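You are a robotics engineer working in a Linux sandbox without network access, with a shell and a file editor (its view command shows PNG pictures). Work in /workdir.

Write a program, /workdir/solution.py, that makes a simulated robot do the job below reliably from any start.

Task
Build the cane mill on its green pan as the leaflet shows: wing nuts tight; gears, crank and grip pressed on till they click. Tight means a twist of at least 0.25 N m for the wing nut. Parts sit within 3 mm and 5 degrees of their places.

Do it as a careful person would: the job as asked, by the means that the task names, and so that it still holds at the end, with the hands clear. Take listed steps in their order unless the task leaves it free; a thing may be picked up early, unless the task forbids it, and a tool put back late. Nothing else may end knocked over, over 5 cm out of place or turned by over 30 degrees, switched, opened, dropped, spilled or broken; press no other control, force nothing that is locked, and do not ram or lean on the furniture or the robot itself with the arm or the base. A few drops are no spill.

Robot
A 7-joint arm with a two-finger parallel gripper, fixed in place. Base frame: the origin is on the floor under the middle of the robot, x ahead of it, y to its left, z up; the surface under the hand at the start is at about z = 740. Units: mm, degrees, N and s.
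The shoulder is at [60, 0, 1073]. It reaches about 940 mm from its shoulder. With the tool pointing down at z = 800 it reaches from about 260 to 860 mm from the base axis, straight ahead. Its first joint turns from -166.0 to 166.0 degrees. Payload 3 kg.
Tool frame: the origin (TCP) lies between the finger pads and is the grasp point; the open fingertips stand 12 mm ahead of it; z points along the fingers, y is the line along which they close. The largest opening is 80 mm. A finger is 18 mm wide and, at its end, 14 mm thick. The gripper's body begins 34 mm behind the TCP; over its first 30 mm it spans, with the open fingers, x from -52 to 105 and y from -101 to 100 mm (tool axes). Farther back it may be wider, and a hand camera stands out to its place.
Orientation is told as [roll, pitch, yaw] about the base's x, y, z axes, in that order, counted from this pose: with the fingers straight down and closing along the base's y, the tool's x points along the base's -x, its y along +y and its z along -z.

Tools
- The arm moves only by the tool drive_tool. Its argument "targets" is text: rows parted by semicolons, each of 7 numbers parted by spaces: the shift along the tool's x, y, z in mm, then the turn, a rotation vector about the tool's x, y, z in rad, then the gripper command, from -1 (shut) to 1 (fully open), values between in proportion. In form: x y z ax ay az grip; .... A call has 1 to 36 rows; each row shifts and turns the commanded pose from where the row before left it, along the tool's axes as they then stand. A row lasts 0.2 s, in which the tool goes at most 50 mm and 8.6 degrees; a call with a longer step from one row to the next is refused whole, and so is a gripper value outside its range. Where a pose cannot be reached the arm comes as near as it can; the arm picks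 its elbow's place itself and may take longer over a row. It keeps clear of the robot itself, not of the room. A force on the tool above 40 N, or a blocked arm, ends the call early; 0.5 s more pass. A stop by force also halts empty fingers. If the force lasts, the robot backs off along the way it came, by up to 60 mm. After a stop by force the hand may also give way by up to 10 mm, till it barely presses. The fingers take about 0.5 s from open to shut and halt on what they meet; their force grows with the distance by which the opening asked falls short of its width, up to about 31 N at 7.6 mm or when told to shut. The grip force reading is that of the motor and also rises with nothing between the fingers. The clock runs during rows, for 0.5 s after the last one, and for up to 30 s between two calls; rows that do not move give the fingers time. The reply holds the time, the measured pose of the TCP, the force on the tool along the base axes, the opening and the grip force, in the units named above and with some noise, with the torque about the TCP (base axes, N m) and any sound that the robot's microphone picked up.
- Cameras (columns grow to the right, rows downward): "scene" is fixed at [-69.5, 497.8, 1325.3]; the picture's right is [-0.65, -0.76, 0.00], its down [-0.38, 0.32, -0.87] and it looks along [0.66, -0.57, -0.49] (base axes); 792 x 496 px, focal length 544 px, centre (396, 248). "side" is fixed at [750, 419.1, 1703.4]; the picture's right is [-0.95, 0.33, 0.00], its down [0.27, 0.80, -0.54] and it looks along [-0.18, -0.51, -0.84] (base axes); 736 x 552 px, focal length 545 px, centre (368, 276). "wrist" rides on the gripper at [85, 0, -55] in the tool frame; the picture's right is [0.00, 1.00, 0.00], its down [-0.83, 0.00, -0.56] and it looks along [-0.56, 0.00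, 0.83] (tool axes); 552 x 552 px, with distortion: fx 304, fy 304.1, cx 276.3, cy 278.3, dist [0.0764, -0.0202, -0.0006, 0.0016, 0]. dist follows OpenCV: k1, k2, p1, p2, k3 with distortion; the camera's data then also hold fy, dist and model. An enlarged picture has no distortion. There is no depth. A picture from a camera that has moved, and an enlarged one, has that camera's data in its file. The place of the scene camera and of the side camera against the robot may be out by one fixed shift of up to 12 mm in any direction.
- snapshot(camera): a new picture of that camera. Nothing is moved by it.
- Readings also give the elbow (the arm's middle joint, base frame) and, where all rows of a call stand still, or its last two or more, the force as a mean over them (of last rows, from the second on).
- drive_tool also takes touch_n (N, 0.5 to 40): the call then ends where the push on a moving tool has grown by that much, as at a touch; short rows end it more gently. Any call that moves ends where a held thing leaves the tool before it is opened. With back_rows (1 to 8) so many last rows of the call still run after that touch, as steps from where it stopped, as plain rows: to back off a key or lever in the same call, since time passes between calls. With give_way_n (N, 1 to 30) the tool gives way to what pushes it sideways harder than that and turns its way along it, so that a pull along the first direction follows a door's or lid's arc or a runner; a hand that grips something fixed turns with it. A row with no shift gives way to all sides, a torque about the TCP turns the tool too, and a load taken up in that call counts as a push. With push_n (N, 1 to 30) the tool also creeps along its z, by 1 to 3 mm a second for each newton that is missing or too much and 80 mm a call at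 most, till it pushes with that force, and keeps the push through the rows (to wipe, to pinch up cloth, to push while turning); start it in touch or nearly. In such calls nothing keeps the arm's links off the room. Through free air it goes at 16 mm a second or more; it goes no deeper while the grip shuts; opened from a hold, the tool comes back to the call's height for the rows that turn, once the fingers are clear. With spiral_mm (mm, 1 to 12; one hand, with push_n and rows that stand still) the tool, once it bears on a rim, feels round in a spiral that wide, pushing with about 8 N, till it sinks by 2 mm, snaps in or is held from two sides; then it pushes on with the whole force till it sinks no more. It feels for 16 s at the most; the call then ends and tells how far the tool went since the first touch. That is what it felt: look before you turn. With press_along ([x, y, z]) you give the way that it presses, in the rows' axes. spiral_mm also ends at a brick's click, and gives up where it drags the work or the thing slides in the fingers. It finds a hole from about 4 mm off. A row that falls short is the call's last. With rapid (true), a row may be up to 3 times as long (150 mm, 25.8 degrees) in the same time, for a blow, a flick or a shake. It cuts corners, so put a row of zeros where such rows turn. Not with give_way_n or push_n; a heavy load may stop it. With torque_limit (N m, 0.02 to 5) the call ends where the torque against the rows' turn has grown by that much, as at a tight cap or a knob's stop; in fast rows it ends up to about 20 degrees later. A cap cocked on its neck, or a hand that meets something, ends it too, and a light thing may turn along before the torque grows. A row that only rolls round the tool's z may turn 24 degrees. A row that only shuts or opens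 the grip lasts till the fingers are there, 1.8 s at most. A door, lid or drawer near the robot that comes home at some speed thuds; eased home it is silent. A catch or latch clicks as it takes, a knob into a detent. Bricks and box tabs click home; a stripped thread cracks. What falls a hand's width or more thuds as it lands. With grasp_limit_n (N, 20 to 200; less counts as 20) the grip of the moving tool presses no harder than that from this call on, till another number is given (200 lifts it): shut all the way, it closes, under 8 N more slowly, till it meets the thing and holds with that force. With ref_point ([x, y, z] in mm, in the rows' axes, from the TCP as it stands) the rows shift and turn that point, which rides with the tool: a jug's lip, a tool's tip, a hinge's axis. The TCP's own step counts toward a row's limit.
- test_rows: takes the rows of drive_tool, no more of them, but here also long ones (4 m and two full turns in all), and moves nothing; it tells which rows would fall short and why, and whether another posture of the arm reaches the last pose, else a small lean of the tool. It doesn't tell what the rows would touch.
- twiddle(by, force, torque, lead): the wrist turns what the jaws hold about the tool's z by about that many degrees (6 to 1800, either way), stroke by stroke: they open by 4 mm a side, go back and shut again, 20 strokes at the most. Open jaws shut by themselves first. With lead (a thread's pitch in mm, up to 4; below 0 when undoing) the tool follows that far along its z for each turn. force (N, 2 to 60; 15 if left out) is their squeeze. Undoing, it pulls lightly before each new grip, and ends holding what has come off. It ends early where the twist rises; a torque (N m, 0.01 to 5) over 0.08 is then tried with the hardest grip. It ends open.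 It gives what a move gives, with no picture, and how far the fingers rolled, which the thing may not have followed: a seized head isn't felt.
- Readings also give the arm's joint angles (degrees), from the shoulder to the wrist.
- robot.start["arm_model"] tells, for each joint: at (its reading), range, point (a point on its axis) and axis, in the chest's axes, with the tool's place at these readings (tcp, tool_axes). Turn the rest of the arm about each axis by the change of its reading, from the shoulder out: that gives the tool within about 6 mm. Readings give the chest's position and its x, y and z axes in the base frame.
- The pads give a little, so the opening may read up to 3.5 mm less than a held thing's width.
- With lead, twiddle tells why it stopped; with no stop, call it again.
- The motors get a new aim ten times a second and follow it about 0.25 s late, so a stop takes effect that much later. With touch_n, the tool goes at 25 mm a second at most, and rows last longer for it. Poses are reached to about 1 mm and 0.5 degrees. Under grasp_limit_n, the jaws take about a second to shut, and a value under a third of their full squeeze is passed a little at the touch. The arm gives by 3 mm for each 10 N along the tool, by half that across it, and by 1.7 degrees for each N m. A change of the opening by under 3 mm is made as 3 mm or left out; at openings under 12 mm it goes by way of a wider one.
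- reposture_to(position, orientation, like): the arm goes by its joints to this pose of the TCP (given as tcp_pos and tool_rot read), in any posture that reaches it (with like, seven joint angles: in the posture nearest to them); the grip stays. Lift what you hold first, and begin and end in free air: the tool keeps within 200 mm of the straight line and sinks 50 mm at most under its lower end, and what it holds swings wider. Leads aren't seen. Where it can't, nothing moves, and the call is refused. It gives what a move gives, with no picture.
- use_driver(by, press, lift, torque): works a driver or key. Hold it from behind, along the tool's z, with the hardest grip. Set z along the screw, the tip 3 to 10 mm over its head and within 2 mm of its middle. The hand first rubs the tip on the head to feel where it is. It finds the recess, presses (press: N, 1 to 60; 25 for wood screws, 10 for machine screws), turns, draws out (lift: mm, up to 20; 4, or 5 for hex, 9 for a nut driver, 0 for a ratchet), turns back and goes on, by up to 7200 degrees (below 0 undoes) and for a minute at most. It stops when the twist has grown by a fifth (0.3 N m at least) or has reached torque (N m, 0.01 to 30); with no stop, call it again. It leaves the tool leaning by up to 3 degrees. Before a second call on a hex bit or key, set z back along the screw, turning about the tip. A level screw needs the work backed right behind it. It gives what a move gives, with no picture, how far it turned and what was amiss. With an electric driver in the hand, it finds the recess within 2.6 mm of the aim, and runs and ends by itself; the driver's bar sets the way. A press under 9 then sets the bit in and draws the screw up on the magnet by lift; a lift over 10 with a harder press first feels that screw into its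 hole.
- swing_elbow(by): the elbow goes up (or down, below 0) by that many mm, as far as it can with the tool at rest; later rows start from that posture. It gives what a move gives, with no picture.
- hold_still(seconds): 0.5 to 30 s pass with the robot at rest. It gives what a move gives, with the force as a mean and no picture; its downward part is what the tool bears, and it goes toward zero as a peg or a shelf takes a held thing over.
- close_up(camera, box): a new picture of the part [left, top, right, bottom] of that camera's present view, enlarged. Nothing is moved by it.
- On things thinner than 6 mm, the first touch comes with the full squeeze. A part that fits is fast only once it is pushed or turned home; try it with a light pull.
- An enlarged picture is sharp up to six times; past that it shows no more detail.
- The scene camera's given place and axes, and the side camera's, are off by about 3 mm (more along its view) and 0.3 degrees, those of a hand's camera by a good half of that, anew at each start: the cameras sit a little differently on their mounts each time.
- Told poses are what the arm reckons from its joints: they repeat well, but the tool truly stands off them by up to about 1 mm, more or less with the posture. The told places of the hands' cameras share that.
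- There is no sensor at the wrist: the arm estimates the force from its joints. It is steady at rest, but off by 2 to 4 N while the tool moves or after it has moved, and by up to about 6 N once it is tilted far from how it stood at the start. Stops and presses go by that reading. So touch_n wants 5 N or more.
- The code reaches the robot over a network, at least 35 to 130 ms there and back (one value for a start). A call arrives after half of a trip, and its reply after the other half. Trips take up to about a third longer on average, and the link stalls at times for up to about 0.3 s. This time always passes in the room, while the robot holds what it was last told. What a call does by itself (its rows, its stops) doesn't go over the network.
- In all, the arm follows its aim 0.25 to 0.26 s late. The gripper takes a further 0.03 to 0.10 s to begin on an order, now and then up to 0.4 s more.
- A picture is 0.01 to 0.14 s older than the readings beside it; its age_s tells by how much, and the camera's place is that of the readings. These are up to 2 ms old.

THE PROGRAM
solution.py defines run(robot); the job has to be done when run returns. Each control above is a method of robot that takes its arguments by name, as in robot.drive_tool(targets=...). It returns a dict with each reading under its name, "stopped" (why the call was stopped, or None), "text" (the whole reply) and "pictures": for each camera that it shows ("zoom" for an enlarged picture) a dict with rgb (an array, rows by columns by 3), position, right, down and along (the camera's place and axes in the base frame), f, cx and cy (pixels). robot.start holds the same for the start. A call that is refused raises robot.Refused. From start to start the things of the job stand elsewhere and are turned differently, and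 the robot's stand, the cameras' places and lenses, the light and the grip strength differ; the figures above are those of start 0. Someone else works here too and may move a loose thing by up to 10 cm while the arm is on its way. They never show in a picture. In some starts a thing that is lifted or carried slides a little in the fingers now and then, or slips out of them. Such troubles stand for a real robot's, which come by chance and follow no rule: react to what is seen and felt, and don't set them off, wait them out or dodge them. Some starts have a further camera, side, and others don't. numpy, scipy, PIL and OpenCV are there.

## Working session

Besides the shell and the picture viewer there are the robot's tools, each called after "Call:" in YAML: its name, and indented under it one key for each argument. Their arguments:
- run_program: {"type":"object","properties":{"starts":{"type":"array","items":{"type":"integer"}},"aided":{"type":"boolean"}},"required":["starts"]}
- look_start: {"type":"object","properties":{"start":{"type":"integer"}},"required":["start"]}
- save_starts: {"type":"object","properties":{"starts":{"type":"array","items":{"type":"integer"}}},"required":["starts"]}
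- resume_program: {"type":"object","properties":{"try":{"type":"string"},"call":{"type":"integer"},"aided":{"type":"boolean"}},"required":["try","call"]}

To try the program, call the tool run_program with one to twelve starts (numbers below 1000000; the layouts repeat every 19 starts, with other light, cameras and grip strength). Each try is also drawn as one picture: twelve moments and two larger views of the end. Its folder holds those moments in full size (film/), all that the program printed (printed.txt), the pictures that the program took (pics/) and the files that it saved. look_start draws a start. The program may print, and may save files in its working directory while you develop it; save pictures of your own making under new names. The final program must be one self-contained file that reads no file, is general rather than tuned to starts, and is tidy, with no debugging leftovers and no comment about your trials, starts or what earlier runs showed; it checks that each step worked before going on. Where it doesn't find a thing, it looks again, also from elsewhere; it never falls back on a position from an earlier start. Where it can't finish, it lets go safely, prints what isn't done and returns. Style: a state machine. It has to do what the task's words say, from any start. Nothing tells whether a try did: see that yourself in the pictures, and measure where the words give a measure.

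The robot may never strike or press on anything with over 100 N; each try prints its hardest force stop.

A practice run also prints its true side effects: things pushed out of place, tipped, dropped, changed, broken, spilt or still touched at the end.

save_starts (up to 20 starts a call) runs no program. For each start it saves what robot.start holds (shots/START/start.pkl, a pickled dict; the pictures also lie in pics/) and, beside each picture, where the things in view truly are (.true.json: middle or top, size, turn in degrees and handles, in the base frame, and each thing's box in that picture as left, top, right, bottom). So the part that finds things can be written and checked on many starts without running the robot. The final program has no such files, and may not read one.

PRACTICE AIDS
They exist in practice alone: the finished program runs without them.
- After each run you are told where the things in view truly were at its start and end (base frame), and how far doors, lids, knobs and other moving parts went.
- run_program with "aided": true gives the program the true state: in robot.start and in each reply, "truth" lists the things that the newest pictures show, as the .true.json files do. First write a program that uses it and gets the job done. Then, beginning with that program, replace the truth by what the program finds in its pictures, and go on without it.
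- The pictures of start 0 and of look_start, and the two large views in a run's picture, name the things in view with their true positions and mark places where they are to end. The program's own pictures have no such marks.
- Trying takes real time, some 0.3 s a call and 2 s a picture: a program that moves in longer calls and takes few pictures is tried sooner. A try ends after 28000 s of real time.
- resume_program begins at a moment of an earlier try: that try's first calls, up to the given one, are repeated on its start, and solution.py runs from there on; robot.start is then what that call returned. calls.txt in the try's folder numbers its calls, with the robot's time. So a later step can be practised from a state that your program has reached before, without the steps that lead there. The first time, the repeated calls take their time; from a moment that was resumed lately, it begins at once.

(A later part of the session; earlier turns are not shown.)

View /workdir/tmp/a.png

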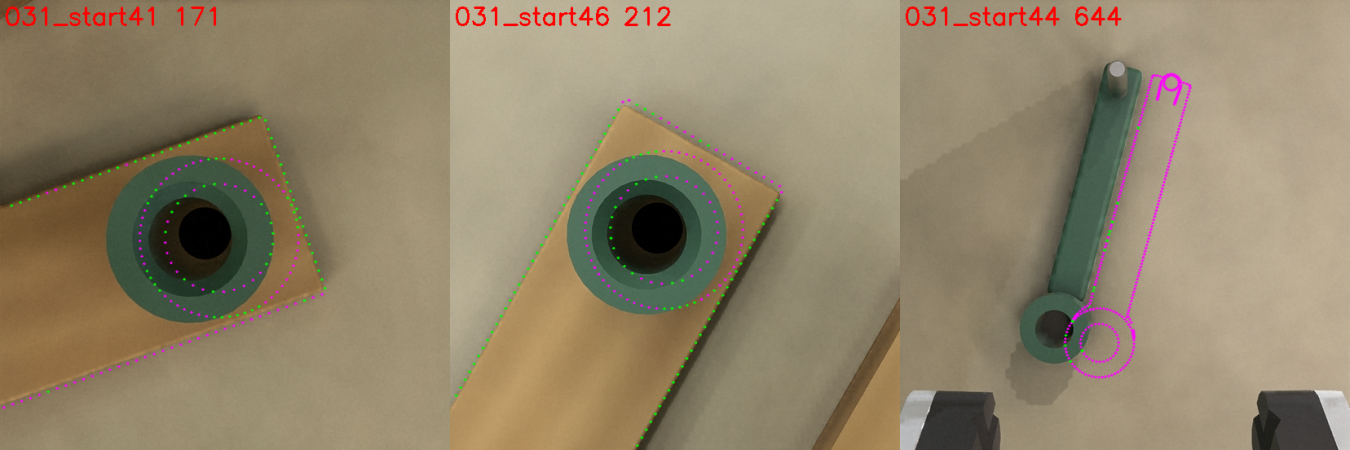

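```bash
cd /workdir && wc -l src/*.py && cat build.sh && cat exp/devlog.py exp/full.py && cat src/10_geometry.py src/15_hand.py src/20_parts.py
```

```text
   216 src/10_geometry.py
    68 src/15_hand.py
   214 src/20_parts.py
   187 src/30_vision.py
   183 src/35_finding.py
   178 src/40_arm.py
    82 src/50_scene.py
    37 src/55_steps.py
   435 src/60_planning.py
   391 src/70_eyes.py
   473 src/80_build.py
  2464 total
#!/bin/bash
# usage: build.sh [extra file]  -> solution.py
cd /workdir; cat src/*.py $@ > solution.py; python3 -m py_compile solution.py


import pickle as _pickle, time as _time
np.set_printoptions(precision=1, suppress=True, linewidth=200)
_DEV = {"calls": 0, "clock": 0.0, "truth": None}


def log(*args):
    with open("log.txt", "a") as f:
        print("[%d %.0fs]" % (_DEV["calls"], _DEV["clock"]), *[round(float(a), 2) if isinstance(a, (float, np.floating)) else a for a in args], file=f)


class Counted:
    def __init__(self, robot):
        self._robot, self.start, self.Refused = robot, robot.start, robot.Refused

    def __getattr__(self, name):
        def call(**kw):
            _DEV["calls"] += 1
            try:
                r = getattr(self._robot, name)(**kw)
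            except self.Refused as e:
                _DEV["calls"] -= 1
                log("REFUSED", name, str(e)[:200], np.round(kw.get("position", [])), np.round(kw.get("like", [])))
                raise
            _DEV["clock"] = r.get("clock", _DEV["clock"])
            _DEV["truth"] = r.get("truth", _DEV["truth"])
            if name == "close_up" and "truth" in r:
                with open("truth.pkl", "ab") as f:
                    _pickle.dump((_DEV["calls"], r["truth"]), f)
            with open("replies.txt", "a") as f:
                print("==", _DEV["calls"], name, {k: v for k, v in kw.items() if k != "targets"}, len(kw.get("targets", "").split(";")), "\n", r["text"], file=f)
            return r
        return call


def checkpoint(b, state):
    import os
    os.makedirs("states", exist_ok=True)
    ix = {id(t): i for i, t in enumerate(b.scene.things)}
    skip = ("arm", "scene", "planner", "eyes", "steps", "thing", "move", "step", "errand")
    d = dict(state=state.__name__, things=[(t.kind.name, {k: v for k, v in vars(t).items() if k not in ("kind", "shape", "picture")}) for t in b.scene.things],
             scene={k: v for k, v in vars(b.scene).items() if k not in ("things", "held", "lost")}, held=ix.get(id(b.scene.held)),
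             lost=[(k.name, p) for k, p in b.scene.lost], thing=ix.get(id(b.thing)), errand=ix.get(id(b.errand)), step=b.steps.index(b.step) if b.step else None,
             steps=[(ix.get(id(s.thing)), s.tries, s.detours, s.seat) for s in b.steps], move=tuple(b.move) if b.move else None,
             build={k: v for k, v in vars(b).items() if k not in skip}, tint=b.eyes.tint, calls=_DEV["calls"],
             arm={k: v for k, v in vars(b.arm).items() if k not in ("robot", "kinematics", "lens", "reply")},
             reply={k: v for k, v in b.arm.reply.items() if k != "pictures"},
             lens={**b.arm.lens, "rgb": np.zeros((b.arm.lens["rgb"].shape[0], 1, 3), np.uint8)}, kin=vars(b.arm.kinematics))
    _pickle.dump(d, open("states/%04d_%s.pkl" % (_DEV["calls"], state.__name__), "wb"))
    if _DEV.get("stop") == state.__name__:
        raise _Stop


class _Stop(Exception):
    pass


def restore(robot, d):
    kinds = {k.name: k for k in KINDS + [LEAFLET]}
    arm = Arm.__new__(Arm); vars(arm).update(d["arm"]); arm.robot, arm.lens, arm.reply = robot, d["lens"], d["reply"]
    arm.kinematics = Kinematics.__new__(Kinematics); vars(arm.kinematics).update(d["kin"])
    real = globals()["Arm"]; globals()["Arm"] = lambda robot: arm
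    b = Build(robot); globals()["Arm"] = real
    for name, v in d["things"]:
        t = Thing(kinds[name], v["pose"]); vars(t).update(v); b.scene.things.append(t)
    vars(b.scene).update(d["scene"]); vars(b).update(d["build"]); b.eyes.tint = d["tint"]
    thing = lambda i: None if i is None else b.scene.things[i]
    b.scene.held, b.thing, b.scene.lost = thing(d["held"]), thing(d["thing"]), [(kinds[k], p) for k, p in d.get("lost", [])]
    for s, v in zip(b.steps, d.get("steps", [])):
        s.thing, s.tries, s.detours, s.seat = thing(v[0]), *v[1:]
    b.errand = thing(d.get("errand"))
    b.step = b.steps[d["step"]] if d.get("step") is not None else next(iter(b.to_do), None)
    m = d["move"]
    b.move = None if not m else Move(*m) if len(m) > 4 else Move(m[0], m[1], m[3], m[2], m[2])
    _DEV["calls"] = d["calls"]
    return b, getattr(b, d["state"], None)


def run(robot):
    Build(Counted(robot)).run()
"""Builds the small cane mill on its green pan, in the order of the leaflet.

Poses are 4 x 4 matrices; units are mm, degrees, N and s.
"""
import collections
import functools
import itertools
import math

import cv2
import numpy as np
from scipy.spatial import cKDTree
from scipy.spatial.transform import Rotation

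TABLE_Z = 740.0
X, Y, Z = np.eye(3)


# ---------------------------------------------------------------- poses

def pose(rot=None, at=(0, 0, 0)):
    T = np.eye(4)
    if rot is not None:
        T[:3, :3] = rot
    T[:3, 3] = at
    return T


def shift(x, y, z):
    return pose(at=(x, y, z))


def turn(axis, degrees):
    return pose(Rotation.from_rotvec(np.asarray(axis) * math.radians(degrees)).as_matrix())


def screw(v):
    """Pose from a shift (mm) and a rotation vector (rad)."""
    return pose(Rotation.from_rotvec(v[3:]).as_matrix(), v[:3])


def unscrew(T):
    return np.r_[T[:3, 3], Rotation.from_matrix(T[:3, :3]).as_rotvec()]


def inverse(T):
    return pose(T[:3, :3].T, -T[:3, :3].T @ T[:3, 3])


def carry(T, points):
    return np.asarray(points) @ T[:3, :3].T + T[:3, 3]


def unit(v):
    v = np.asarray(v, float)
    return v / np.maximum(np.linalg.norm(v, axis=-1, keepdims=True), 1e-9)


def heading(v):
    return math.degrees(math.atan2(v[1], v[0]))


def wrap(degrees, period=360.0):
    return (degrees + period / 2) % period - period / 2


def angle(a, b):
    return math.degrees(math.acos(np.clip(unit(a) @ unit(b), -1, 1)))


def raised(T, dz):
    return shift(0, 0, dz) @ T


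def about(point, T):
    """The turn T, made about a point instead of the origin."""
    return pose(at=point) @ T @ pose(at=-np.asarray(point))


def swing(a, b):
    """The least turn that takes direction a to direction b."""
    return turn(unit(np.cross(a, b)), angle(a, b))


def gap(A, B):
    """Distance and angle between two poses."""
    v = unscrew(inverse(A) @ B)
    return np.linalg.norm(v[:3]), math.degrees(np.linalg.norm(v[3:]))


# ---------------------------------------------------------------- shapes

TABLE, RED, PALE, GREEN, BRASS, GREY, OTHER = range(7)


def circle(r, z, x=0.0, y=0.0, n=32):
    a = np.arange(n) * 2 * np.pi / n
    return np.column_stack([x + r * np.cos(a), y + r * np.sin(a), np.full(n, float(z))])


class Solid:
    """A convex body stretched over rings of corners that run anticlockwise."""

    def __init__(self, colour, rings, place=np.eye(4), outline=True):
        self.colour, self.outline = colour, outline
        self.rings = v = carry(place, np.array(rings, float))
        w = np.roll(v, -1, 1)
        sides = unit(np.cross(w[:-1] + w[1:] - v[:-1] - v[1:], v[1:] + w[1:] - v[:-1] - w[:-1]))
        cap = np.broadcast_to(place[:3, 2], (1,) + v.shape[1:])
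        faces = np.concatenate([-cap, sides, cap])
        rims = np.stack([v, w, faces[:-1], faces[1:]], 2)
        seams = np.stack([v[:-1], v[1:], np.roll(sides, 1, 1), sides], 2)
        self.edges = np.concatenate([rims.reshape(-1, 4, 3), seams.reshape(-1, 4, 3)])
        self.normals = np.vstack([sides.reshape(-1, 3), -cap[0, :1], cap[0, :1]])
        self.corners = v.reshape(-1, 3)
        self.offsets = (self.corners @ self.normals.T).max(0)

    def distance(self, points):
        return (points @ self.normals.T - self.offsets).max(-1)

    def skin(self, spacing):
        """Points spread over the surface."""
        v, middle = self.rings, self.rings.mean(1, keepdims=True)
        rings = [middle[0] + 0 * v[0], *v, middle[-1] + 0 * v[-1]]
        points = []
        for a, b in zip(rings[:-1], rings[1:]):
            for t in np.linspace(0, 1, int(np.linalg.norm(b - a, axis=1).max() / spacing) + 2):
                ring = a + t * (b - a)
                step = np.roll(ring, -1, 0) - ring
                s = np.linspace(0, 1, int(np.linalg.norm(step, axis=1).max() / spacing) + 2)
                points.append((ring + s[:, None, None] * step).reshape(-1, 3))
        points = np.vstack(points)
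        return points[np.unique(np.round(points / (0.7 * spacing)), axis=0, return_index=True)[1]]


def lathe(colour, profile, x=0.0, y=0.0, n=32, **more):
    return Solid(colour, [circle(r, z, x, y, n) for r, z in profile], **more)


def prism(colour, polygon, z0, z1, **more):
    return Solid(colour, [[(x, y, z) for x, y in polygon] for z in (z0, z1)], **more)


def block(colour, x0, x1, y0, y1, z0, z1, **more):
    return prism(colour, [(x0, y0), (x1, y0), (x1, y1), (x0, y1)], z0, z1, **more)


def rim(r, z, x=0.0, y=0.0, facing=1.0):
    """The edge of a hole or a mark on a level face."""
    v = circle(r, z, x, y)
    normal = np.broadcast_to(facing * Z, v.shape)
    return np.stack([v, np.roll(v, -1, 0), normal, normal], 1)


class Shape:
    """A rigid thing made of convex solids, with the edges that a picture can show of it."""

    def __init__(self, solids, rims=(), spacing=2.0):
        self.solids = solids
        self.normals = np.vstack([s.normals for s in solids]).astype(np.float32)
        self.offsets = np.concatenate([s.offsets for s in solids]).astype(np.float32)
        self.starts = np.cumsum([0] + [len(s.offsets) for s in solids[:-1]])
        self.corners = np.vstack([s.corners for s in solids])
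        low, high = self.corners.min(0), self.corners.max(0)
        self.middle = (low + high) / 2
        self.radius = np.linalg.norm(self.corners - self.middle, axis=1).max()
        found = [self._sample(s.edges, spacing, s) for s in solids if s.outline]
        found += [self._sample(r, spacing, None) for r in rims]
        if found:
            self.points, self.tangents, self.left, self.right, self.sharp = (
                np.concatenate(column) for column in zip(*found))
        self._skins = {}

    def _sample(self, edges, spacing, solid):
        count = (np.linalg.norm(edges[:, 1] - edges[:, 0], axis=1) / spacing + 0.863).astype(int)
        count = np.maximum(count, 1)
        a, b, left, right = np.repeat(edges, count, 0).transpose(1, 0, 2)
        t = np.concatenate([(np.arange(n) + 0.5) / n for n in count])
        points = a + t[:, None] * (b - a)
        keep = np.ones(len(points), bool)
        for other in self.solids:
            if solid is not None and other is not solid and other.colour == solid.colour:
                keep &= other.distance(points) > 0.05
        sharp = (np.sum(left * right, 1) < 0.75) | (solid is None)
        return points[keep], unit(b - a)[keep], left[keep], right[keep], sharp[keep]

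    def skin(self, spacing):
        if spacing not in self._skins:
            self._skins[spacing] = np.vstack([s.skin(spacing) for s in self.solids])
        return self._skins[spacing]

    def distance(self, points):
        """Distance of points from the shape: never too large, below 0 inside."""
        planes = points.astype(np.float32) @ self.normals.T - self.offsets
        return np.maximum.reduceat(planes, self.starts, 1).min(1)

    def hides(self, points, eye):
        """Which of the points lie behind the shape, seen from the eye."""
        rays = eye - points
        t = np.clip(np.sum((self.middle - points) * rays, 1) / np.sum(rays * rays, 1), 0, 1)
        near = np.linalg.norm(points + t[:, None] * rays - self.middle, axis=1) < self.radius
        hidden = np.zeros(len(points), bool)
        if near.any():
            a = points[near].astype(np.float32) @ self.normals.T - self.offsets + 0.25
            b = rays[near].astype(np.float32) @ self.normals.T
            t = -a / np.where(np.abs(b) < 1e-6, 1e-6, b)
            enter = np.maximum.reduceat(np.where(b <= -1e-6, t, 0), self.starts, 1)
            leave = np.minimum.reduceat(np.where(b > -1e-6, t, 1), self.starts, 1)
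            hidden[near] = (np.maximum(enter, 0) < np.minimum(leave, 1)).any(1)
        return hidden

    def contour(self, eye):
        """Indices of the edge points that face the eye as a corner or an outline."""
        rays = unit(eye - self.points)
        left, right = np.sum(self.left * rays, 1), np.sum(self.right * rays, 1)
        return np.flatnonzero(np.where(self.sharp, np.maximum(left, right) > 0.03, left * right < 0))


# ---------------------------------------------------------------- the hand

POINTING_DOWN = np.diag([-1.0, 1.0, -1.0])
OPEN = 80.0
PAD_MIDDLE = 3.0

# Boxes (x0, x1, y0, y1, z0, z1) in the tool frame, mirrored in y; a finger's y counts from its pad.
BODY_BOXES = np.array([(-19, 19, -101, 101, -45, -34), (-22, 22, -103, 103, -90, -45),
                       (-32, 32, -103, 103, -155, -88), (-55, -28, -18, 18, -130, -43),
                       (72, 109, -15, 15, -130, -47), (30, 80, -8, 8, -130, -65),
                       (-46, 46, -46, 46, -290, -105)], np.float32)
FINGER_BOXES = np.array([(-6.5, 6.5, 0, 15, 9, 12), (-9, 9, 0, 15, -6, 9.5), (-10, 10, 7, 21, -15, -6),
                         (-10.5, 10.5, 11, 27, -34, -15)], np.float32)

# Balls around the forearm and the wrist: (distance back along the forearm, offset along the wrist's axis, radius).
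FOREARM = np.array([(0, -15, 58), (0, 45, 55), (0, 95, 56), (65, 85, 54), (130, 60, 58), (190, 25, 64), (260, 0, 66)])


def tool_pose(at, yaw=0.0, pitch=0.0, roll=0.0):
    return pose(Rotation.from_euler("xyz", (roll, pitch, yaw), degrees=True).as_matrix() @ POINTING_DOWN, at)


def box_distance(points, boxes):
    """Distance of each point from the nearest box."""
    outside = np.maximum(np.maximum(boxes[:, ::2] - points[:, None], points[:, None] - boxes[:, 1::2]), 0)
    return np.sqrt(np.einsum("ijk,ijk->ij", outside, outside).min(1))


def hand_clearance(tools, widths, play, points, far=30.0):
    """Room (up to far) between the points and, at each tool pose, the hand's body and its fingers.

    The fingers move between the widths and an opening that is wider by play.
    """
    body, fingers = np.full((2, len(tools)), far)
    boxes = FINGER_BOXES + np.float32([0, 0, 0, play / 2, 0, 0])
    points = points.astype(np.float32)
    for first in range(0, len(tools), 64):
        some = tools[first:first + 64].astype(np.float32)
        local = points @ some[:, :3, :3] - some[:, None, :3, 3] @ some[:, :3, :3]
        x, y, z = local[..., 0], np.abs(local[..., 1]), local[..., 2]
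        i, j = np.nonzero((x > -55 - far) & (x < 109 + far) & (y < 103 + far) & (z < far - 34))
        np.minimum.at(body, first + i, box_distance(local[i, j], BODY_BOXES))
        i, j = np.nonzero((np.abs(x) < 11 + far) & (y < 67 + far) & (z > -34 - far) & (z < 12 + far))
        beside = np.column_stack([x[i, j], y[i, j] - widths[first + i] / 2, z[i, j]])
        np.minimum.at(fingers, first + i, box_distance(beside, boxes))
    return body, fingers


def hand_height(tools, openings):
    """Height of the lowest corner of the hand's body, and of its fingers, at each tool pose."""
    up = tools[:, 2, :3]

    def lowest(boxes, up):
        return np.minimum(up[:, None] * boxes[:, ::2], up[:, None] * boxes[:, 1::2]).sum(2).min(1)

    lower = np.column_stack([up[:, 0], -np.abs(up[:, 1]), up[:, 2]])
    return (tools[:, 2, 3] + lowest(BODY_BOXES, up),
            tools[:, 2, 3] + lowest(FINGER_BOXES, lower) + lower[:, 1] * openings / 2)


@functools.lru_cache(None)
def hand_shape(opening):
    """The fingers, a little enlarged, and the front of the hand, as they hide things from its camera."""
    boxes = FINGER_BOXES + (-1, 1, opening / 2 - 0.5, opening / 2 + 1, -1, 1)
    return Shape([block(OTHER, *box, place=turn(Z, side), outline=False) for box in boxes for side in (0, 180)]
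                 + [block(OTHER, -17, 17, -101, 101, -45, -34.5, outline=False)])


# ---------------------------------------------------------------- the things on the table

TEETH = 11
BUSHING_X, STUD_X, RING_Y, PIN_X, BOARD_HEIGHT = 56.0, 125.0, -71.0, 111.0, 7.8


def base_shape(walls):
    """The mill's base; without its walls only the crisp edges are left."""
    plain = dict(outline=walls)
    solids = [block(GREEN, -155, 155, -46, 46, 29, 40, outline=False),
              block(RED, -169.5, 169.5, -99.5, 54.8, 0, 29, **plain),
              block(GREEN, -155, 155, 42.5, 46, 29, 49, **plain),
              lathe(GREEN, [(27, 30), (27, 42)], y=RING_Y)]
    for side in (-1, 1):
        solids += [block(GREEN, *sorted((side * 151.5, side * 155)), -42.3, 42.3, 29, 49, **plain),
                   block(GREEN, *sorted((side * 12, side * 155)), -46, -42.5, 29, 49, **plain),
                   lathe(GREY, [(5, 40), (5, 174), (4, 176)], side * STUD_X, n=24)]
    bushings = (-BUSHING_X, 0, BUSHING_X)
    solids += [lathe(BRASS, [(15, 40), (15, 54)], x) for x in bushings]
    screws = [rim(4, 30.8, x, -82) for x in (-150, -60, 60, 150)]
    return Shape(solids, [rim(8.1, 54, x) for x in bushings] + [rim(23.3, 42, y=RING_Y)] + screws)


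def leaflet_shape():
    """The leaning card with its prop, the boxes ruled on it and its most colourful drawings."""
    lean = turn(X, 90 - 28)
    drawings = [[(-89, 39), (-16, 11), (7, 31), (-3, 69), (-70, 87)]]
    drawings += [[(x - 35, y + 8), (x + 17, y - 11), (x + 34, y), (x + 22, y + 12), (x - 22, y + 22)]
                 for x in (-162, -81, 0, 81, 162) for y in (112, 201)]
    rules = [((-202, y), (202, y)) for y in (8, 97, 186)] + [((x, 97), (x, 270)) for x in (-121.3, -40.5, 40.5, 121.3)]
    return Shape([block(GREY, -210.5, 210.5, 0, 297, -1.5, 0, place=lean),
                  prism(OTHER, [(8, 0), (160, 0), (136, 242)], -170, 170, place=turn(Z, 90) @ turn(X, 90), outline=False),
                  block(RED, 52, 192, 16.5, 81, 0, 0.3, place=lean)]
                 + [prism(RED, corners, 0, 0.3, place=lean, outline=False) for corners in drawings],
                 [carry(lean, [[(*a, 0.4), (*b, 0.4), Z, Z] for a, b in rules])], 4)


def roller_shape(colour, radius, length):
    return Shape([lathe(colour, [(26, 12), (27, 13.5), (27, 90.5), (26, 92)]),
                  lathe(GREY, [(4.4, 0), (6, 2.5), (6, 14)]),
                  lathe(GREY, [(radius, 90), (radius, length - 4), (radius - 2.4, length)])])


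def bridge_shape():
    holes = [(10.5, 0)] + [(r, side * x) for side in (-1, 1) for r, x in ((8.6, BUSHING_X), (7.3, STUD_X))]
    rings = [(14.5, 0), (12.5, -BUSHING_X), (12.5, BUSHING_X)]
    return Shape([block(RED, -149.9, 149.9, -22.9, 22.9, 0.2, 19.8)],
                 [rim(r, 20, x) for r, x in holes + rings] + [rim(r, 0, x, facing=-1) for r, x in holes])


def nut_shape():
    wing = [(9, 2.6), (17.4, 5.8), (24.3, 14.9), (21.8, 22.5), (15.3, 22.3), (9, 13.2)]
    wings = [prism(GREY, wing, -1.9, 1.9, place=turn(Z, side) @ turn(X, 90)) for side in (0, 180)]
    return Shape([lathe(GREY, [(10, 0), (10, 12.2)])] + wings, [rim(5.3, 12.2), rim(6.2, 0, facing=-1)], 1.0)


def gear_shape(colour, radius, height):
    tooth = [(21, -3.3), (27.6, -2.75), (31.5, -1), (31.5, 1), (27.6, 2.75), (21, 3.3)]
    teeth = [prism(colour, tooth, 0, 10, place=turn(Z, k * 360 / TEETH)) for k in range(TEETH)]
    return Shape([lathe(colour, [(22.6, 0), (22.6, 10)], n=44), lathe(colour, [(13, 9), (13, height)])] + teeth,
                 bore(radius, height), 1.5)


def crank_shape():
    section = [(y + 2.7 * math.cos(a), z + 2.7 * math.sin(a))
               for k, (y, z) in enumerate(((6.3, 9.3), (-6.3, 9.3), (-6.3, 2.7), (6.3, 2.7)))
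               for a in np.radians(90 * k + np.arange(0, 91, 30))]
    return Shape([prism(GREEN, section, 10, 121.5, place=turn(Z, 90) @ turn(X, 90)), lathe(GREEN, [(15, 0), (15, 22)]),
                  lathe(GREY, [(4, 10), (4, 40.5), (3, 42)], PIN_X, n=24)], bore(8.3, 22), 1.5)


def grip_shape():
    return Shape([lathe(RED, [(13, 0), (13, 31)]), lathe(RED, [(13, 30.9), (14.9, 49.2), (9, 58)])],
                 [rim(6.1, 0, facing=-1)], 1.5)


def bore(radius, height):
    return [rim(radius, height), rim(radius, 0, facing=-1)]


class Kind:
    """A sort of thing: its shape, the ways it can lie, and where the fingers can take it.

    fold is the number of turns about z that leave it looking the same, 0 if it is round;
    a pinch is (x, z, width, turns from y to the directions of closing, reluctance); tugs only serve to drag it;
    weight is (newtons, x, z of the centre of mass).
    """

    def __init__(self, name, count, shape, rests, fold, pinches=(), weight=(0.0, 0, 0), tugs=(), reversible=False):
        self.name, self.count, self.shape, self.fold = name, count, shape, fold
        self.pinches, self.tugs = list(pinches), list(tugs)
        self.weight, self.centre = weight[0], np.array([weight[1], 0.0, weight[2]])
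        self.colour = shape.solids[0].colour
        self.rests = [self.laid(R) for R in rests]
        self.flips = [np.eye(4)] + [about(shape.middle, turn(X, 180))] * reversible

    def laid(self, R):
        """The thing turned by R, with its middle over the origin and its lowest point at z = 0."""
        middle = carry(R, self.shape.middle)
        return shift(-middle[0], -middle[1], -carry(R, self.shape.corners)[:, 2].min()) @ R

    def landings(self):
        """Each rest with the poses from which the thing, once let go, settles into it, and their lean."""
        found = []
        for rest in self.rests:
            found.append((rest, rest, 0))
            for axis in (X, -X, Y, -Y):
                leaning = [self.laid(turn(axis, lean) @ rest) for lean in range(0, 91, 15)]
                rising = np.diff([carry(T, self.centre)[2] for T in leaning]) > 0.15
                found += [(rest, leaning[k], 15 * k) for k in range(1, 6) if rising[:k + 1].all()]
        return found

    def yaws(self, rest):
        """Turns about the vertical that cover all the looks of the thing as it lies."""
        if abs(rest[2, 2]) < 0.99:
            return np.arange(0, 360, 10)
        return np.arange(0, 360 / self.fold, 10) if self.fold else [0]

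    def attitudes(self):
        """Turns that cover all the looks of the thing, however it lies."""
        step = 10 if self.shape.radius > 45 else 16
        k = np.arange(41000 // step ** 2) + 0.5
        leans = np.degrees(np.arccos(1 - 2 * k / len(k) / len(self.flips)))
        spins = np.arange(0, 360 / self.fold, step) if self.fold else [0]
        angles = [(yaw, lean, spin) for yaw, lean in zip(137.508 * k, leans) for spin in spins]
        return Rotation.from_euler("ZYZ", angles, degrees=True).as_matrix()

    def settled(self, T):
        """The pose in which the thing comes to rest, over the same spot, when let go at T just above z = 0."""
        lean, rest = min(((angle(landing[2, :3], T[2, :3]), rest) for rest, landing, _ in self.landings),
                         key=lambda found: found[0])
        return shift(*carry(T, self.shape.middle)[:2], 0) @ self.laid(swing(T[:3, :3] @ rest[2, :3], Z) @ T)

    def grasps(self):
        return self.holds(self.pinches)

    def rough_grasps(self):
        return self.holds(self.pinches + self.tugs)

    def holds(self, pinches):
        """Tool poses in the thing's frame at which only the pads touch it, their widths and reluctance."""
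        skin, found = self.shape.skin(2.5), []
        leans = np.array([turn(Y, a) @ pose(POINTING_DOWN) @ shift(0, 0, -PAD_MIDDLE) for a in np.arange(0, 360, 7.5)])
        for x, z, width, directions, reluctance in pinches:
            free = None
            for direction in directions:
                tools = shift(x, 0, z) @ direction @ leans
                if free is None or directions is not ALL_ROUND:
                    free = np.ones(len(tools), bool)
                    for back, wider in ((0, 2.5), (10, 8), (20, 8), (35, 8)):
                        body, fingers = hand_clearance(tools @ shift(0, 0, -back), np.full(len(tools), width + wider),
                                                       0, skin, 4)
                        free &= (body > 2.5) & (fingers > 0.4)
                found += [(tool, width, reluctance) for tool in tools[free]]
        return tuple(np.array(column) for column in zip(*found))


UP, SIDE, DOWN = np.eye(4), turn(Y, 90), turn(X, 180)
ALL_ROUND = [turn(Z, k * 180 / TEETH) for k in range(2 * TEETH)]
ACROSS, ALONG, ENDWAYS = [UP, turn(Z, 180)], [turn(Z, 90), turn(Z, -90)], [turn(X, 90), turn(X, -90)]
BY_THE_TIPS = [turn(Z, roll) @ shift(0, y, 0) @ along for roll in (0, 15, -15) for y in (2, -2) for along in ALONG]
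TUG = 10.0


def round_pinches(width, heights, reluctance=0.0):
    return [(0, z, width, ALL_ROUND, reluctance + 0.2 * i) for i, z in enumerate(heights)]


def gear_kind(name, count, colour, radius, height):
    return Kind(name, count, gear_shape(colour, radius, height), [UP, DOWN, turn(Y, 133), SIDE], TEETH,
                round_pinches(26, (20, 22.5, 25)) + round_pinches(63, (7, 12), 2) + [(0, height / 2, height, ENDWAYS, 2)],
                (1.5, 0, 9))


BASE = Kind("base", 1, base_shape(True), [UP], 1)
BASE_EDGES = base_shape(False)
LEAFLET = Kind("leaflet", 1, leaflet_shape(), [UP], 1)
RACK = Kind("roller rack", 1, Shape([block(PALE, -120, 120, -30, 30, 0, 18.8)]), [UP], 2)
BOARD = Kind("peg board", 1, Shape([block(PALE, -60, 60, -20, 20, 0, BOARD_HEIGHT)] + [
    lathe(OTHER, [(4.5, 7), (4.5, 28)], x, n=12, outline=False) for x in (-40, 40)]), [UP], 2)
STRAINER = Kind("strainer", 1, Shape([lathe(GREY, [(19.5, 0), (21, 1.6), (21, 32)])], [rim(18, 32)], 1.5),
                [UP, SIDE, DOWN], 0, round_pinches(42, (25, 20, 16, 10)) + [(0, 16, 32, ENDWAYS, 2)], (0.5, 0, 12))
DRIVE_ROLLER = Kind("drive roller", 1, roller_shape(PALE, 8, 165), [UP, SIDE], 0,
                    round_pinches(16, (140, 152, 124, 108)) + round_pinches(54, (80, 66, 52, 38, 24), 0.8), (2.5, 0, 68),
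                    round_pinches(12, (2,), TUG))
SIDE_ROLLER = Kind("side roller", 2, roller_shape(RED, 6, 140), [UP, SIDE], 0,
                   round_pinches(12, (126, 132, 116, 106)) + round_pinches(54, (80, 66, 52, 38, 24), 0.8), (2, 0, 60),
                   round_pinches(12, (2,), TUG))
SLEEVE = Kind("sleeve", 2, Shape([lathe(GREEN, [(11, 0), (11, 96)])], bore(7.5, 96), 1.5), [UP, SIDE], 0,
              round_pinches(22, (92, 84, 66, 48)) + round_pinches(22, (4, 12, 30)), (0.5, 0, 48), reversible=True)
BRIDGE = Kind("bridge", 1, bridge_shape(), [UP, DOWN, turn(X, 90), turn(X, -90)], 2,
              [(x, z, 46, ACROSS, abs(x) / 40 + abs(z - 12) / 10) for x in (-80, -37, -20, 0, 20, 37, 80) for z in (12, 16, 8)]
              + [(x, 10, 20, ENDWAYS, 2) for x in (-28, 28)],
              (1.8, 0, 10), [(x, 12, 46, ACROSS, TUG) for x in (-140, -110, 110, 140)])
NUT = Kind("wing nut", 2, nut_shape(), [UP, turn(X, 127), *[turn(X, 90) @ turn(Z, a) for a in (0, 17, -17)], DOWN], 2,
           [(0, z, 20, ACROSS, abs(z - 11.5)) for z in (11.5, 13, 9.5, 6)]
           + [(0, 15, 48.6, ALONG, 3), (0, 15, 48.6, BY_THE_TIPS, 4), (0, 10, 48.6, BY_THE_TIPS, 4.5)], (0.3, 0, 8))
BRASS_GEAR = gear_kind("brass gear", 1, BRASS, 8.3, 28)
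STEEL_GEAR = gear_kind("steel gear", 2, GREY, 6.3, 25)
CRANK = Kind("crank", 1, crank_shape(), [UP, turn(Y, 3) @ turn(X, 90), turn(Y, 3) @ turn(X, -90)], 1,
             [(0, 12, 30, ACROSS, 0), (0, 15, 30, ACROSS, 0.3), (45, 10.5, 18, ACROSS, 1.5)]
             + [(PIN_X, z, 8, ALONG, 0.6) for z in (27, 33)] + [(0, z, 30, ALONG, 1) for z in (22, 25)]
             + [(x, 6, 12, ENDWAYS, 1) for x in (30, 48, 70, 92)] + [(0, 11, 22, ENDWAYS, 1.5)], (1.5, 48, 9))
GRIP = Kind("grip", 1, grip_shape(), [UP, turn(Y, 88), DOWN], 0,
            round_pinches(29.5, (49,)) + round_pinches(26, (24, 14), 0.3) + [(0, 29, 58, ENDWAYS, 2)], (0.3, 0, 31),
            round_pinches(26, (2,), TUG))
KINDS = [BASE, BRIDGE, RACK, DRIVE_ROLLER, SIDE_ROLLER, CRANK, BOARD, SLEEVE,
         BRASS_GEAR, STEEL_GEAR, GRIP, STRAINER, NUT]
```

```bash
cd /workdir && cat src/30_vision.py src/35_finding.py
```

```text
# ---------------------------------------------------------------- pictures

class Picture:
    """An undistorted picture with its camera's pose as told by the robot, and as corrected."""

    def __init__(self, data, tool=None, opening=None, correction=None):
        axes = Rotation.from_matrix(np.column_stack([data["right"], data["down"], data["along"]]))
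        self.told = pose(axes.as_matrix(), data["position"])
        self.camera = self.told if correction is None else self.told @ correction
        self.f, self.centre = data["f"], np.array([data["cx"], data["cy"]]) - 0.5
        self.tool, self.opening = tool, opening
        self.rgb = np.ascontiguousarray(data["rgb"])
        self.size = np.array(self.rgb.shape[1::-1])
        self._tones = None

    @property
    def eye(self):
        return self.camera[:3, 3]

    @property
    def tones(self):
        """Brightness and two colour differences of each pixel."""
        if self._tones is None:
            r, g, b = cv2.GaussianBlur(self.rgb.astype(np.float32), (0, 0), 0.9).transpose(2, 0, 1)
            self._tones = np.dstack([(r + 2 * g + b) / 4, r - g, b - g])
        return self._tones

    def project(self, points):
        local = (np.asarray(points) - self.eye) @ self.camera[:3, :3]
        return self.centre + self.f * local[..., :2] / np.maximum(local[..., 2:], 5.0)

    def shows(self, pixels, margin=0):
        return np.all((pixels >= margin) & (pixels <= self.size - 1 - margin), -1)

    def rays(self, pixels):
        return (np.asarray(pixels, float) - self.centre) / self.f @ self.camera[:3, :2].T + self.camera[:3, 2]

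    def ground(self, pixels, z):
        """Where the rays through these pixels meet the level z."""
        rays = self.rays(pixels)
        return self.eye + rays * ((z - self.eye[2]) / np.minimum(rays[..., 2:], -1e-3))

    def mask(self, solids, T):
        mask = np.zeros(self.rgb.shape[:2], np.uint8)
        for solid in solids:
            pixels = np.clip(self.project(carry(T, solid.corners)), -4000, 4000)
            cv2.fillConvexPoly(mask, cv2.convexHull((pixels * 8).astype(np.int32)), 1, shift=3)
        return mask

    def silhouette(self, shape, T, colour=None):
        return self.mask([solid for solid in shape.solids if colour in (None, solid.colour)], T)

    def render(self, known, floor):
        """The depth and the material that each pixel should show, going by the table and the known shapes."""
        rays = self.rays(np.indices(self.size).T)
        depth = (floor - self.eye[2]) / np.minimum(rays[..., 2], -1e-3)
        material = np.full(depth.shape, TABLE, np.uint8)
        for shape, T in known:
            for solid in shape.solids:
                inside = self.mask([solid], T) > 0
                slopes = rays[inside] @ T[:3, :3] @ solid.normals.T
                heights = solid.normals @ carry(inverse(T), self.eye) - solid.offsets
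                entry = np.full(depth.shape, np.inf)
                entry[inside] = np.where(slopes < -0.02, heights / np.maximum(-slopes, 0.02), 0).max(1)
                material[entry < depth] = OTHER if shape is LEAFLET.shape else solid.colour
                depth = np.minimum(depth, entry)
        return depth, material


# ---------------------------------------------------------------- fitting shapes to edges

EDGE_WEIGHTS = np.array([1.0, 1.5, 1.5], np.float32)
EDGE_FLOOR = 0.009


class Trace:
    """The visible edge points of a shape in one picture, and the picture's edges beside them."""

    def __init__(self, picture, shape, T, reach, hiders=(), most=400):
        self.picture = picture
        eye = carry(inverse(T), picture.eye)
        index = shape.contour(eye)
        pixels = picture.project(carry(T, shape.points[index]))
        index = index[picture.shows(pixels, 4)]
        if len(index) > 2 * most:
            index = index[np.linspace(0, len(index) - 1, 2 * most).astype(int)]
        index = index[~shape.hides(shape.points[index], eye)]
        self.unhidden = len(index)
        for other, place in hiders:
            back = inverse(place)
            index = index[~other.hides(carry(back @ T, shape.points[index]), carry(back, picture.eye))]
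        world = carry(T, shape.points[index])
        pixels = picture.project(world)
        along = picture.project(world + shape.tangents[index] @ T[:3, :3].T) - pixels
        scale = picture.f / np.maximum((world - picture.eye) @ picture.camera[:3, 2], 5.0)
        keep = np.linalg.norm(along, axis=1) > 0.15 * scale
        self.index, self.pixels, self.scale = index[keep], pixels[keep], scale[keep]
        self.points = shape.points[self.index]
        along = unit(along[keep])
        self.across = along[:, ::-1] * (1, -1)
        self.found, self.strength = np.zeros((2, len(self.index), 3))
        if len(self.index):
            self._search(along, reach)

    def _search(self, along, reach):
        """Finds the three clearest edges across each point, as offsets in pixels."""
        half = int(np.clip(reach * np.median(self.scale), 3, 60)) + 2
        steps = np.arange(-half, half + 1)
        profile = 0
        for side in (-1.5, 0, 1.5):
            grid = (self.pixels + side * along)[:, None] + steps[:, None] * self.across[:, None]
            profile = profile + cv2.remap(self.picture.tones, grid.astype(np.float32), None,
                                          cv2.INTER_LINEAR, borderMode=cv2.BORDER_REPLICATE)
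        slope = np.linalg.norm((profile[:, 2:] - profile[:, :-2]) * EDGE_WEIGHTS, axis=2) / 6
        before, here, after = slope[:, :-2], slope[:, 1:-1], slope[:, 2:]
        contrast = here / (profile[:, 2:-2, 0] / 3 + 30)
        grain = 1.5 * np.percentile(slope, 25, axis=1, keepdims=True)
        peaks = np.where((here > before) & (here >= after) & (here > grain) & (contrast > EDGE_FLOOR), contrast, 0)
        offsets = steps[2:-2] + (before - after) / np.minimum(2 * (before - 2 * here + after), -1e-9)
        best = np.argsort(-peaks, 1)[:, :3]
        self.found = np.take_along_axis(offsets, best, 1)
        self.strength = np.minimum(np.take_along_axis(peaks, best, 1) / (4 * EDGE_FLOOR), 1)

    def offsets(self, pixels):
        return np.sum((pixels - self.pixels) * self.across, -1)

    def misfit(self, T, width):
        """Distance (mm) of each point from the edge that suits it best, and that edge's weight."""
        error = (self.offsets(self.picture.project(carry(T, self.points)))[:, None] - self.found)
        error = error / self.scale[:, None]
        width = np.maximum(width, 0.6 / self.scale)[:, None]
        weight = self.strength / (1 + (error / width) ** 2) ** 2
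        rows, best = np.arange(len(error)), weight.argmax(1)
        return error[rows, best], weight[rows, best]

    def gradient(self, T):
        """How each misfit changes with a shift of its point, in the base frame."""
        rays = carry(T, self.points) - self.picture.eye
        axes = self.picture.camera[:3, :3]
        across = self.across @ axes[:, :2].T
        return across - np.outer(np.sum(across * rays, 1) / (rays @ axes[:, 2]), axes[:, 2])


ON_TABLE = (1e3, 1e3, 0.5, 0.3, 0.3, 1e3)
FREE = (1e3, 1e3, 1e3, 1e3, 1e3, 1e3)


def fit(shape, T, pictures, slack=ON_TABLE, reaches=(6, 3, 1.5), hiders=lambda picture: (), axes=np.eye(3), pivot=None):
    """Pose of a shape that lays its edges on those of the pictures, and how well it does (0 to 1).

    slack tells how far (mm, degrees) the pose is expected to lie from T, along and about the axes,
    at the pivot or else at the shape's middle.
    """
    start, traces = T, []
    anchor = shape.middle if pivot is None else carry(inverse(T), pivot)
    spread = np.minimum(slack, (60, 60, 60, 60, 60, 60)) * np.repeat([1, math.pi / 180], 3)
    prior = np.kron(np.eye(2), axes.T) / spread[:, None]
    for reach in reaches:
        traces = [Trace(p, shape, T, reach, hiders(p)) for p in pictures]
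        traces = [t for t in traces if len(t.index)]
        if not traces:
            return T, 0.0
        for width in reach * np.array([0.7, 0.5, 0.35, 0.25, 0.2]):
            middle = carry(T, anchor)
            drift = np.r_[middle - carry(start, anchor), unscrew(T @ inverse(start))[3:]]
            H, g = prior.T @ prior, prior.T @ prior @ drift
            for trace in traces:
                error, weight = trace.misfit(T, width)
                push = trace.gradient(T)
                J = np.hstack([push, np.cross(carry(T, trace.points) - middle, push)])
                weight = weight * min(1.0, 100 / len(weight)) / (0.5 + width) ** 2
                H, g = H + J.T @ (J * weight[:, None]), g + J.T @ (error * weight)
            T = about(middle, screw(-np.linalg.solve(H, g))) @ T
    return T, agreement(traces, T)


def beside(T, distance):
    """The pose shifted over the table along the thing and across it."""
    along = heading(T[:, 2] if abs(T[2, 2]) < 0.7 else T[:, 0])
    return [pose(at=carry(turn(Z, along + a), distance * X)) @ T for a in (0, 180, 90, 270)]


def agreement(traces, T):
    weights = np.concatenate([t.misfit(T, 0.8)[1] for t in traces])
    return float(weights.sum() / (len(weights) + 10))


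# ---------------------------------------------------------------- telling things by their colour

def chroma(rgb):
    """Logarithms of red over green, blue over green, and green."""
    r, g, b = np.log(cv2.GaussianBlur(rgb.astype(np.float32), (0, 0), 1.0) + 4).transpose(2, 0, 1)
    return r - g, b - g, g


def table_tint(picture, tint=(0.08, -0.2), spans=(0.14, 0.06)):
    """The colour of the table in this picture, sought near the given one."""
    a, b, _ = chroma(picture.rgb[::3, ::3])
    for span in spans:
        near = (np.abs(a - tint[0]) < 0.7 * span) & (np.abs(b - tint[1]) < span)
        if near.mean() > 0.1:
            tint = np.median(a[near]), np.median(b[near])
    return tint


def colours(picture, tint):
    """The material that each pixel shows. Steel mirrors the table, so fine detail counts as steel too."""
    tint = table_tint(picture, tint, (0.06,))
    a, b, light = chroma(picture.rgb)
    a, b = a - tint[0], b - tint[1]
    detail = np.abs(light - cv2.GaussianBlur(light, (0, 0), 2.5 * math.sqrt(picture.f / 320)))
    dark = light < np.percentile(light[::4, ::4], 80) - 1.1
    return np.select([a < -0.13, (a > 0.12) & (a > 0.03 - 0.7 * b), (a > 0.08) & (a > -0.42 * b) & (b < -0.13),
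                      b < -0.33, (b > 0.07) | (detail > 0.06) | dark],
                     [GREEN, RED, PALE, BRASS, GREY], TABLE).astype(np.uint8)


def grown(mask, pixels):
    size = 2 * int(round(pixels)) + 1
    return cv2.dilate(mask.astype(np.uint8), cv2.getStructuringElement(cv2.MORPH_ELLIPSE, (size, size))) > 0


class Sighting:
    """A picture sorted into materials, without what known things cover."""

    def __init__(self, picture, tint, known):
        self.picture = picture
        self.labels = colours(picture, tint)
        self.covered = np.zeros(self.labels.shape, bool)
        for shape, T in known:
            self.cover(shape, T)

    def cover(self, shape, T):
        distance = np.linalg.norm(carry(T, shape.middle) - self.picture.eye)
        margin = min(3.5 * self.picture.f / distance, self.picture.f / 80)
        self.covered |= grown(self.picture.silhouette(shape, T), margin)

    def table_outline(self):
        """Corners, in the picture, of the largest stretch of bare table."""
        bare = cv2.morphologyEx((self.labels == TABLE).astype(np.uint8), cv2.MORPH_OPEN, np.ones((9, 9), np.uint8))
        outlines = cv2.findContours(bare, cv2.RETR_EXTERNAL, cv2.CHAIN_APPROX_SIMPLE)[0]
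        wide = [o for o in outlines if cv2.contourArea(o) > 0.15 * max(map(cv2.contourArea, outlines))]
        return cv2.convexHull(np.vstack(wide)) if wide else None

    def patches(self, colour, within):
        """Pixels of each patch of this colour that no known thing explains, the largest first."""
        mask = (self.labels == colour) & ~self.covered & within
        if colour == GREY:
            mask &= ~grown(np.isin(self.labels, (RED, PALE, GREEN, BRASS)), 2)
            mask &= grown(~grown(~grown(mask, 1), 4), 8)
        count, parts = cv2.connectedComponents(grown(mask, self.picture.f / 130).astype(np.uint8))
        found = []
        for index in range(1, count):
            pixels = np.argwhere((parts == index) & mask)[:, ::-1]
            distance = np.linalg.norm(self.picture.ground(pixels.mean(0), TABLE_Z) - self.picture.eye)
            if len(pixels) * (distance / self.picture.f) ** 2 > (70 if colour == GREY else 200):
                found.append(pixels)
        return sorted(found, key=len, reverse=True)

    def share(self, solid, T):
        """How much of the solid lies in the picture and is not covered."""
        pixels = self.picture.project(carry(T, solid.skin(6)))
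        columns, rows = pixels[self.picture.shows(pixels)].astype(int).T
        return np.sum(~self.covered[rows, columns]) / len(pixels)

    def _votes(self, colour):
        """What each pixel says for a thing of this colour being over it, and against one ending beside it."""
        same = (self.labels == colour) & ~self.covered
        bare = (self.labels == TABLE) & ~self.covered
        return np.where(same, 1, np.where(bare, 0 if colour == GREY else -1, 0.2)).astype(np.float32), same

    def match(self, kind, T):
        """How well the colours agree with the thing at T (1 at best)."""
        inside = self.picture.silhouette(kind.shape, T, kind.colour) > 0
        seen = inside & ~self.covered
        if seen.sum() < max(20, 0.3 * inside.sum()):
            return 0.0
        votes, same = self._votes(kind.colour)
        whole, width = self.picture.silhouette(kind.shape, T), math.sqrt(inside.sum()) / 12
        halo = grown(whole, 2 * width + 2) & ~grown(whole, width)
        return float(votes[seen].mean() - 0.6 * same[halo].sum() / (halo.sum() + 1))

    def guesses(self, kind, patch, floor):
        """Poses of the kind, lying at the height floor, that lay its colour over the patch."""
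        picture, shape = self.picture, kind.shape
        distance = np.linalg.norm(picture.ground(patch.mean(0), floor) - picture.eye)
        shrink = min(1.0, distance / picture.f / max(shape.radius / 25, 1.5))
        pad = int(2.2 * shape.radius * picture.f / distance * shrink) + 4
        votes, same = (cv2.copyMakeBorder(cv2.resize(m.astype(np.float32), None, fx=shrink, fy=shrink,
                                                     interpolation=cv2.INTER_AREA), *[pad] * 4, cv2.BORDER_CONSTANT)
                       for m in self._votes(kind.colour))
        solids = [s for s in shape.solids if s.colour == kind.colour]
        spots = np.round((patch + 0.5) * shrink - 0.5).astype(int) + pad
        low, high = spots.min(0) - pad // 5, spots.max(0) + pad // 5
        window = np.s_[max(low[1] - pad, 0):high[1] + pad + 1, max(low[0] - pad, 0):high[0] + pad + 1]
        corner = np.maximum(low - pad, 0)
        found = []
        for rest in kind.rests:
            anchor = carry(rest, solids[0].corners.mean(0))
            foot = picture.ground(patch.mean(0), floor + anchor[2])
            scored = []
            for yaw in kind.yaws(rest):
                T = pose(at=foot) @ turn(Z, yaw) @ pose(at=-anchor) @ rest
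                inside = np.zeros((2 * pad + 1, 2 * pad + 1), np.uint8)
                for solid in solids:
                    pixels = (picture.project(carry(T, solid.corners)) - patch.mean(0)) * shrink + pad
                    cv2.fillConvexPoly(inside, cv2.convexHull((pixels * 8).astype(np.int32)), 1, shift=3)
                halo = grown(inside, 3) & ~grown(inside, 1)
                score = (cv2.matchTemplate(votes[window], inside / np.float32(inside.sum() + 1), cv2.TM_CCORR)
                         - 0.6 * cv2.matchTemplate(same[window], halo / np.float32(halo.sum() + 1), cv2.TM_CCORR))
                _, best, _, where = cv2.minMaxLoc(score)
                moved = picture.ground((corner + where + 0.5) / shrink - 0.5, foot[2]) - foot
                scored.append((best, pose(at=moved) @ T))
            found += [s for i, s in enumerate(scored)
                      if s[0] >= max(scored[i - 1][0], scored[(i + 1) % len(scored)][0]) or kind.colour == GREY]
        found.sort(key=lambda s: -s[0])
        return [T for score, T in found[:8] if score > max(0.2, found[0][0] - 0.25)]


class Stray(Sighting):
    """A picture with the patches of one colour that known things cannot show, even where they lie over such things."""

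    def __init__(self, picture, tint, known, floor, colour):
        super().__init__(picture, tint, ())
        self.depth, material = picture.render(known, floor)
        margin = 3 * picture.f / np.median(self.depth)
        self.covered = grown(np.isin(material, (colour, GREY, OTHER)), margin)
        self.labels[(self.labels == TABLE) & ~grown(material == TABLE, margin)] = GREY
        self.found = self.patches(colour, True)
        self.patch = None

    def spot(self, patch):
        """About where a small thing is that shows as the patch."""
        depth = np.percentile(self.depth[patch[:, 1], patch[:, 0]], 30)
        return self.picture.eye + self.picture.rays(patch.mean(0)) * (depth - 15)

    def pick(self, spot):
        """Settles on the largest patch near the spot; tells whether there is one."""
        pixel, scale = self.picture.project(spot), self.picture.f / np.linalg.norm(spot - self.picture.eye)
        near = [patch for patch in self.found if np.linalg.norm(patch - pixel, axis=1).min() < 30 * scale]
        self.patch = near[0] if near else None
        return bool(near)

    def support(self, points):
        """How much each point has for it: 1 over the patch, a half where it cannot be seen."""
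        inside = np.zeros(self.depth.shape, np.float32)
        inside[self.patch[:, 1], self.patch[:, 0]] = 1
        inside = cv2.GaussianBlur(np.maximum(inside, 0.5 * self.covered), (0, 0), 2 * self.picture.f / np.median(self.depth))
        columns, rows = np.moveaxis(np.clip(self.picture.project(points), 0, self.picture.size - 1).astype(int), -1, 0)
        hidden = (points - self.picture.eye) @ self.picture.camera[:3, 2] > self.depth[rows, columns] + 8
        return np.where(hidden, 0.4, inside[rows, columns])


def meeting_point(strays):
    """The point nearest to the rays through the middles of the picked patches."""
    across = [np.eye(3) - np.outer(*[unit(s.picture.rays(s.patch.mean(0)))] * 2) for s in strays]
    return np.linalg.lstsq(sum(across), sum(A @ s.picture.eye for A, s in zip(across, strays)), rcond=None)[0]


def likely_poses(kind, strays, count):
    """The poses, of any lean and height, that lay most of the kind's colour over the picked patches."""
    skin = np.vstack([solid.skin(4) for solid in kind.shape.solids if solid.colour == kind.colour])
    middle = skin.mean(0)
    points = (skin[::len(skin) // 50 + 1] - middle) @ kind.attitudes.transpose(0, 2, 1)
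    places = meeting_point(strays) + np.vstack([0 * X, np.eye(3), -np.eye(3)]) * kind.shape.radius / 6
    scores = np.array([sum(stray.support(points + place).mean(1) for stray in strays) for place in places])
    return [pose(kind.attitudes[i], places[scores[:, i].argmax()]) @ pose(at=-middle)
            for i in np.argsort(-scores.max(0))[:count]]
```

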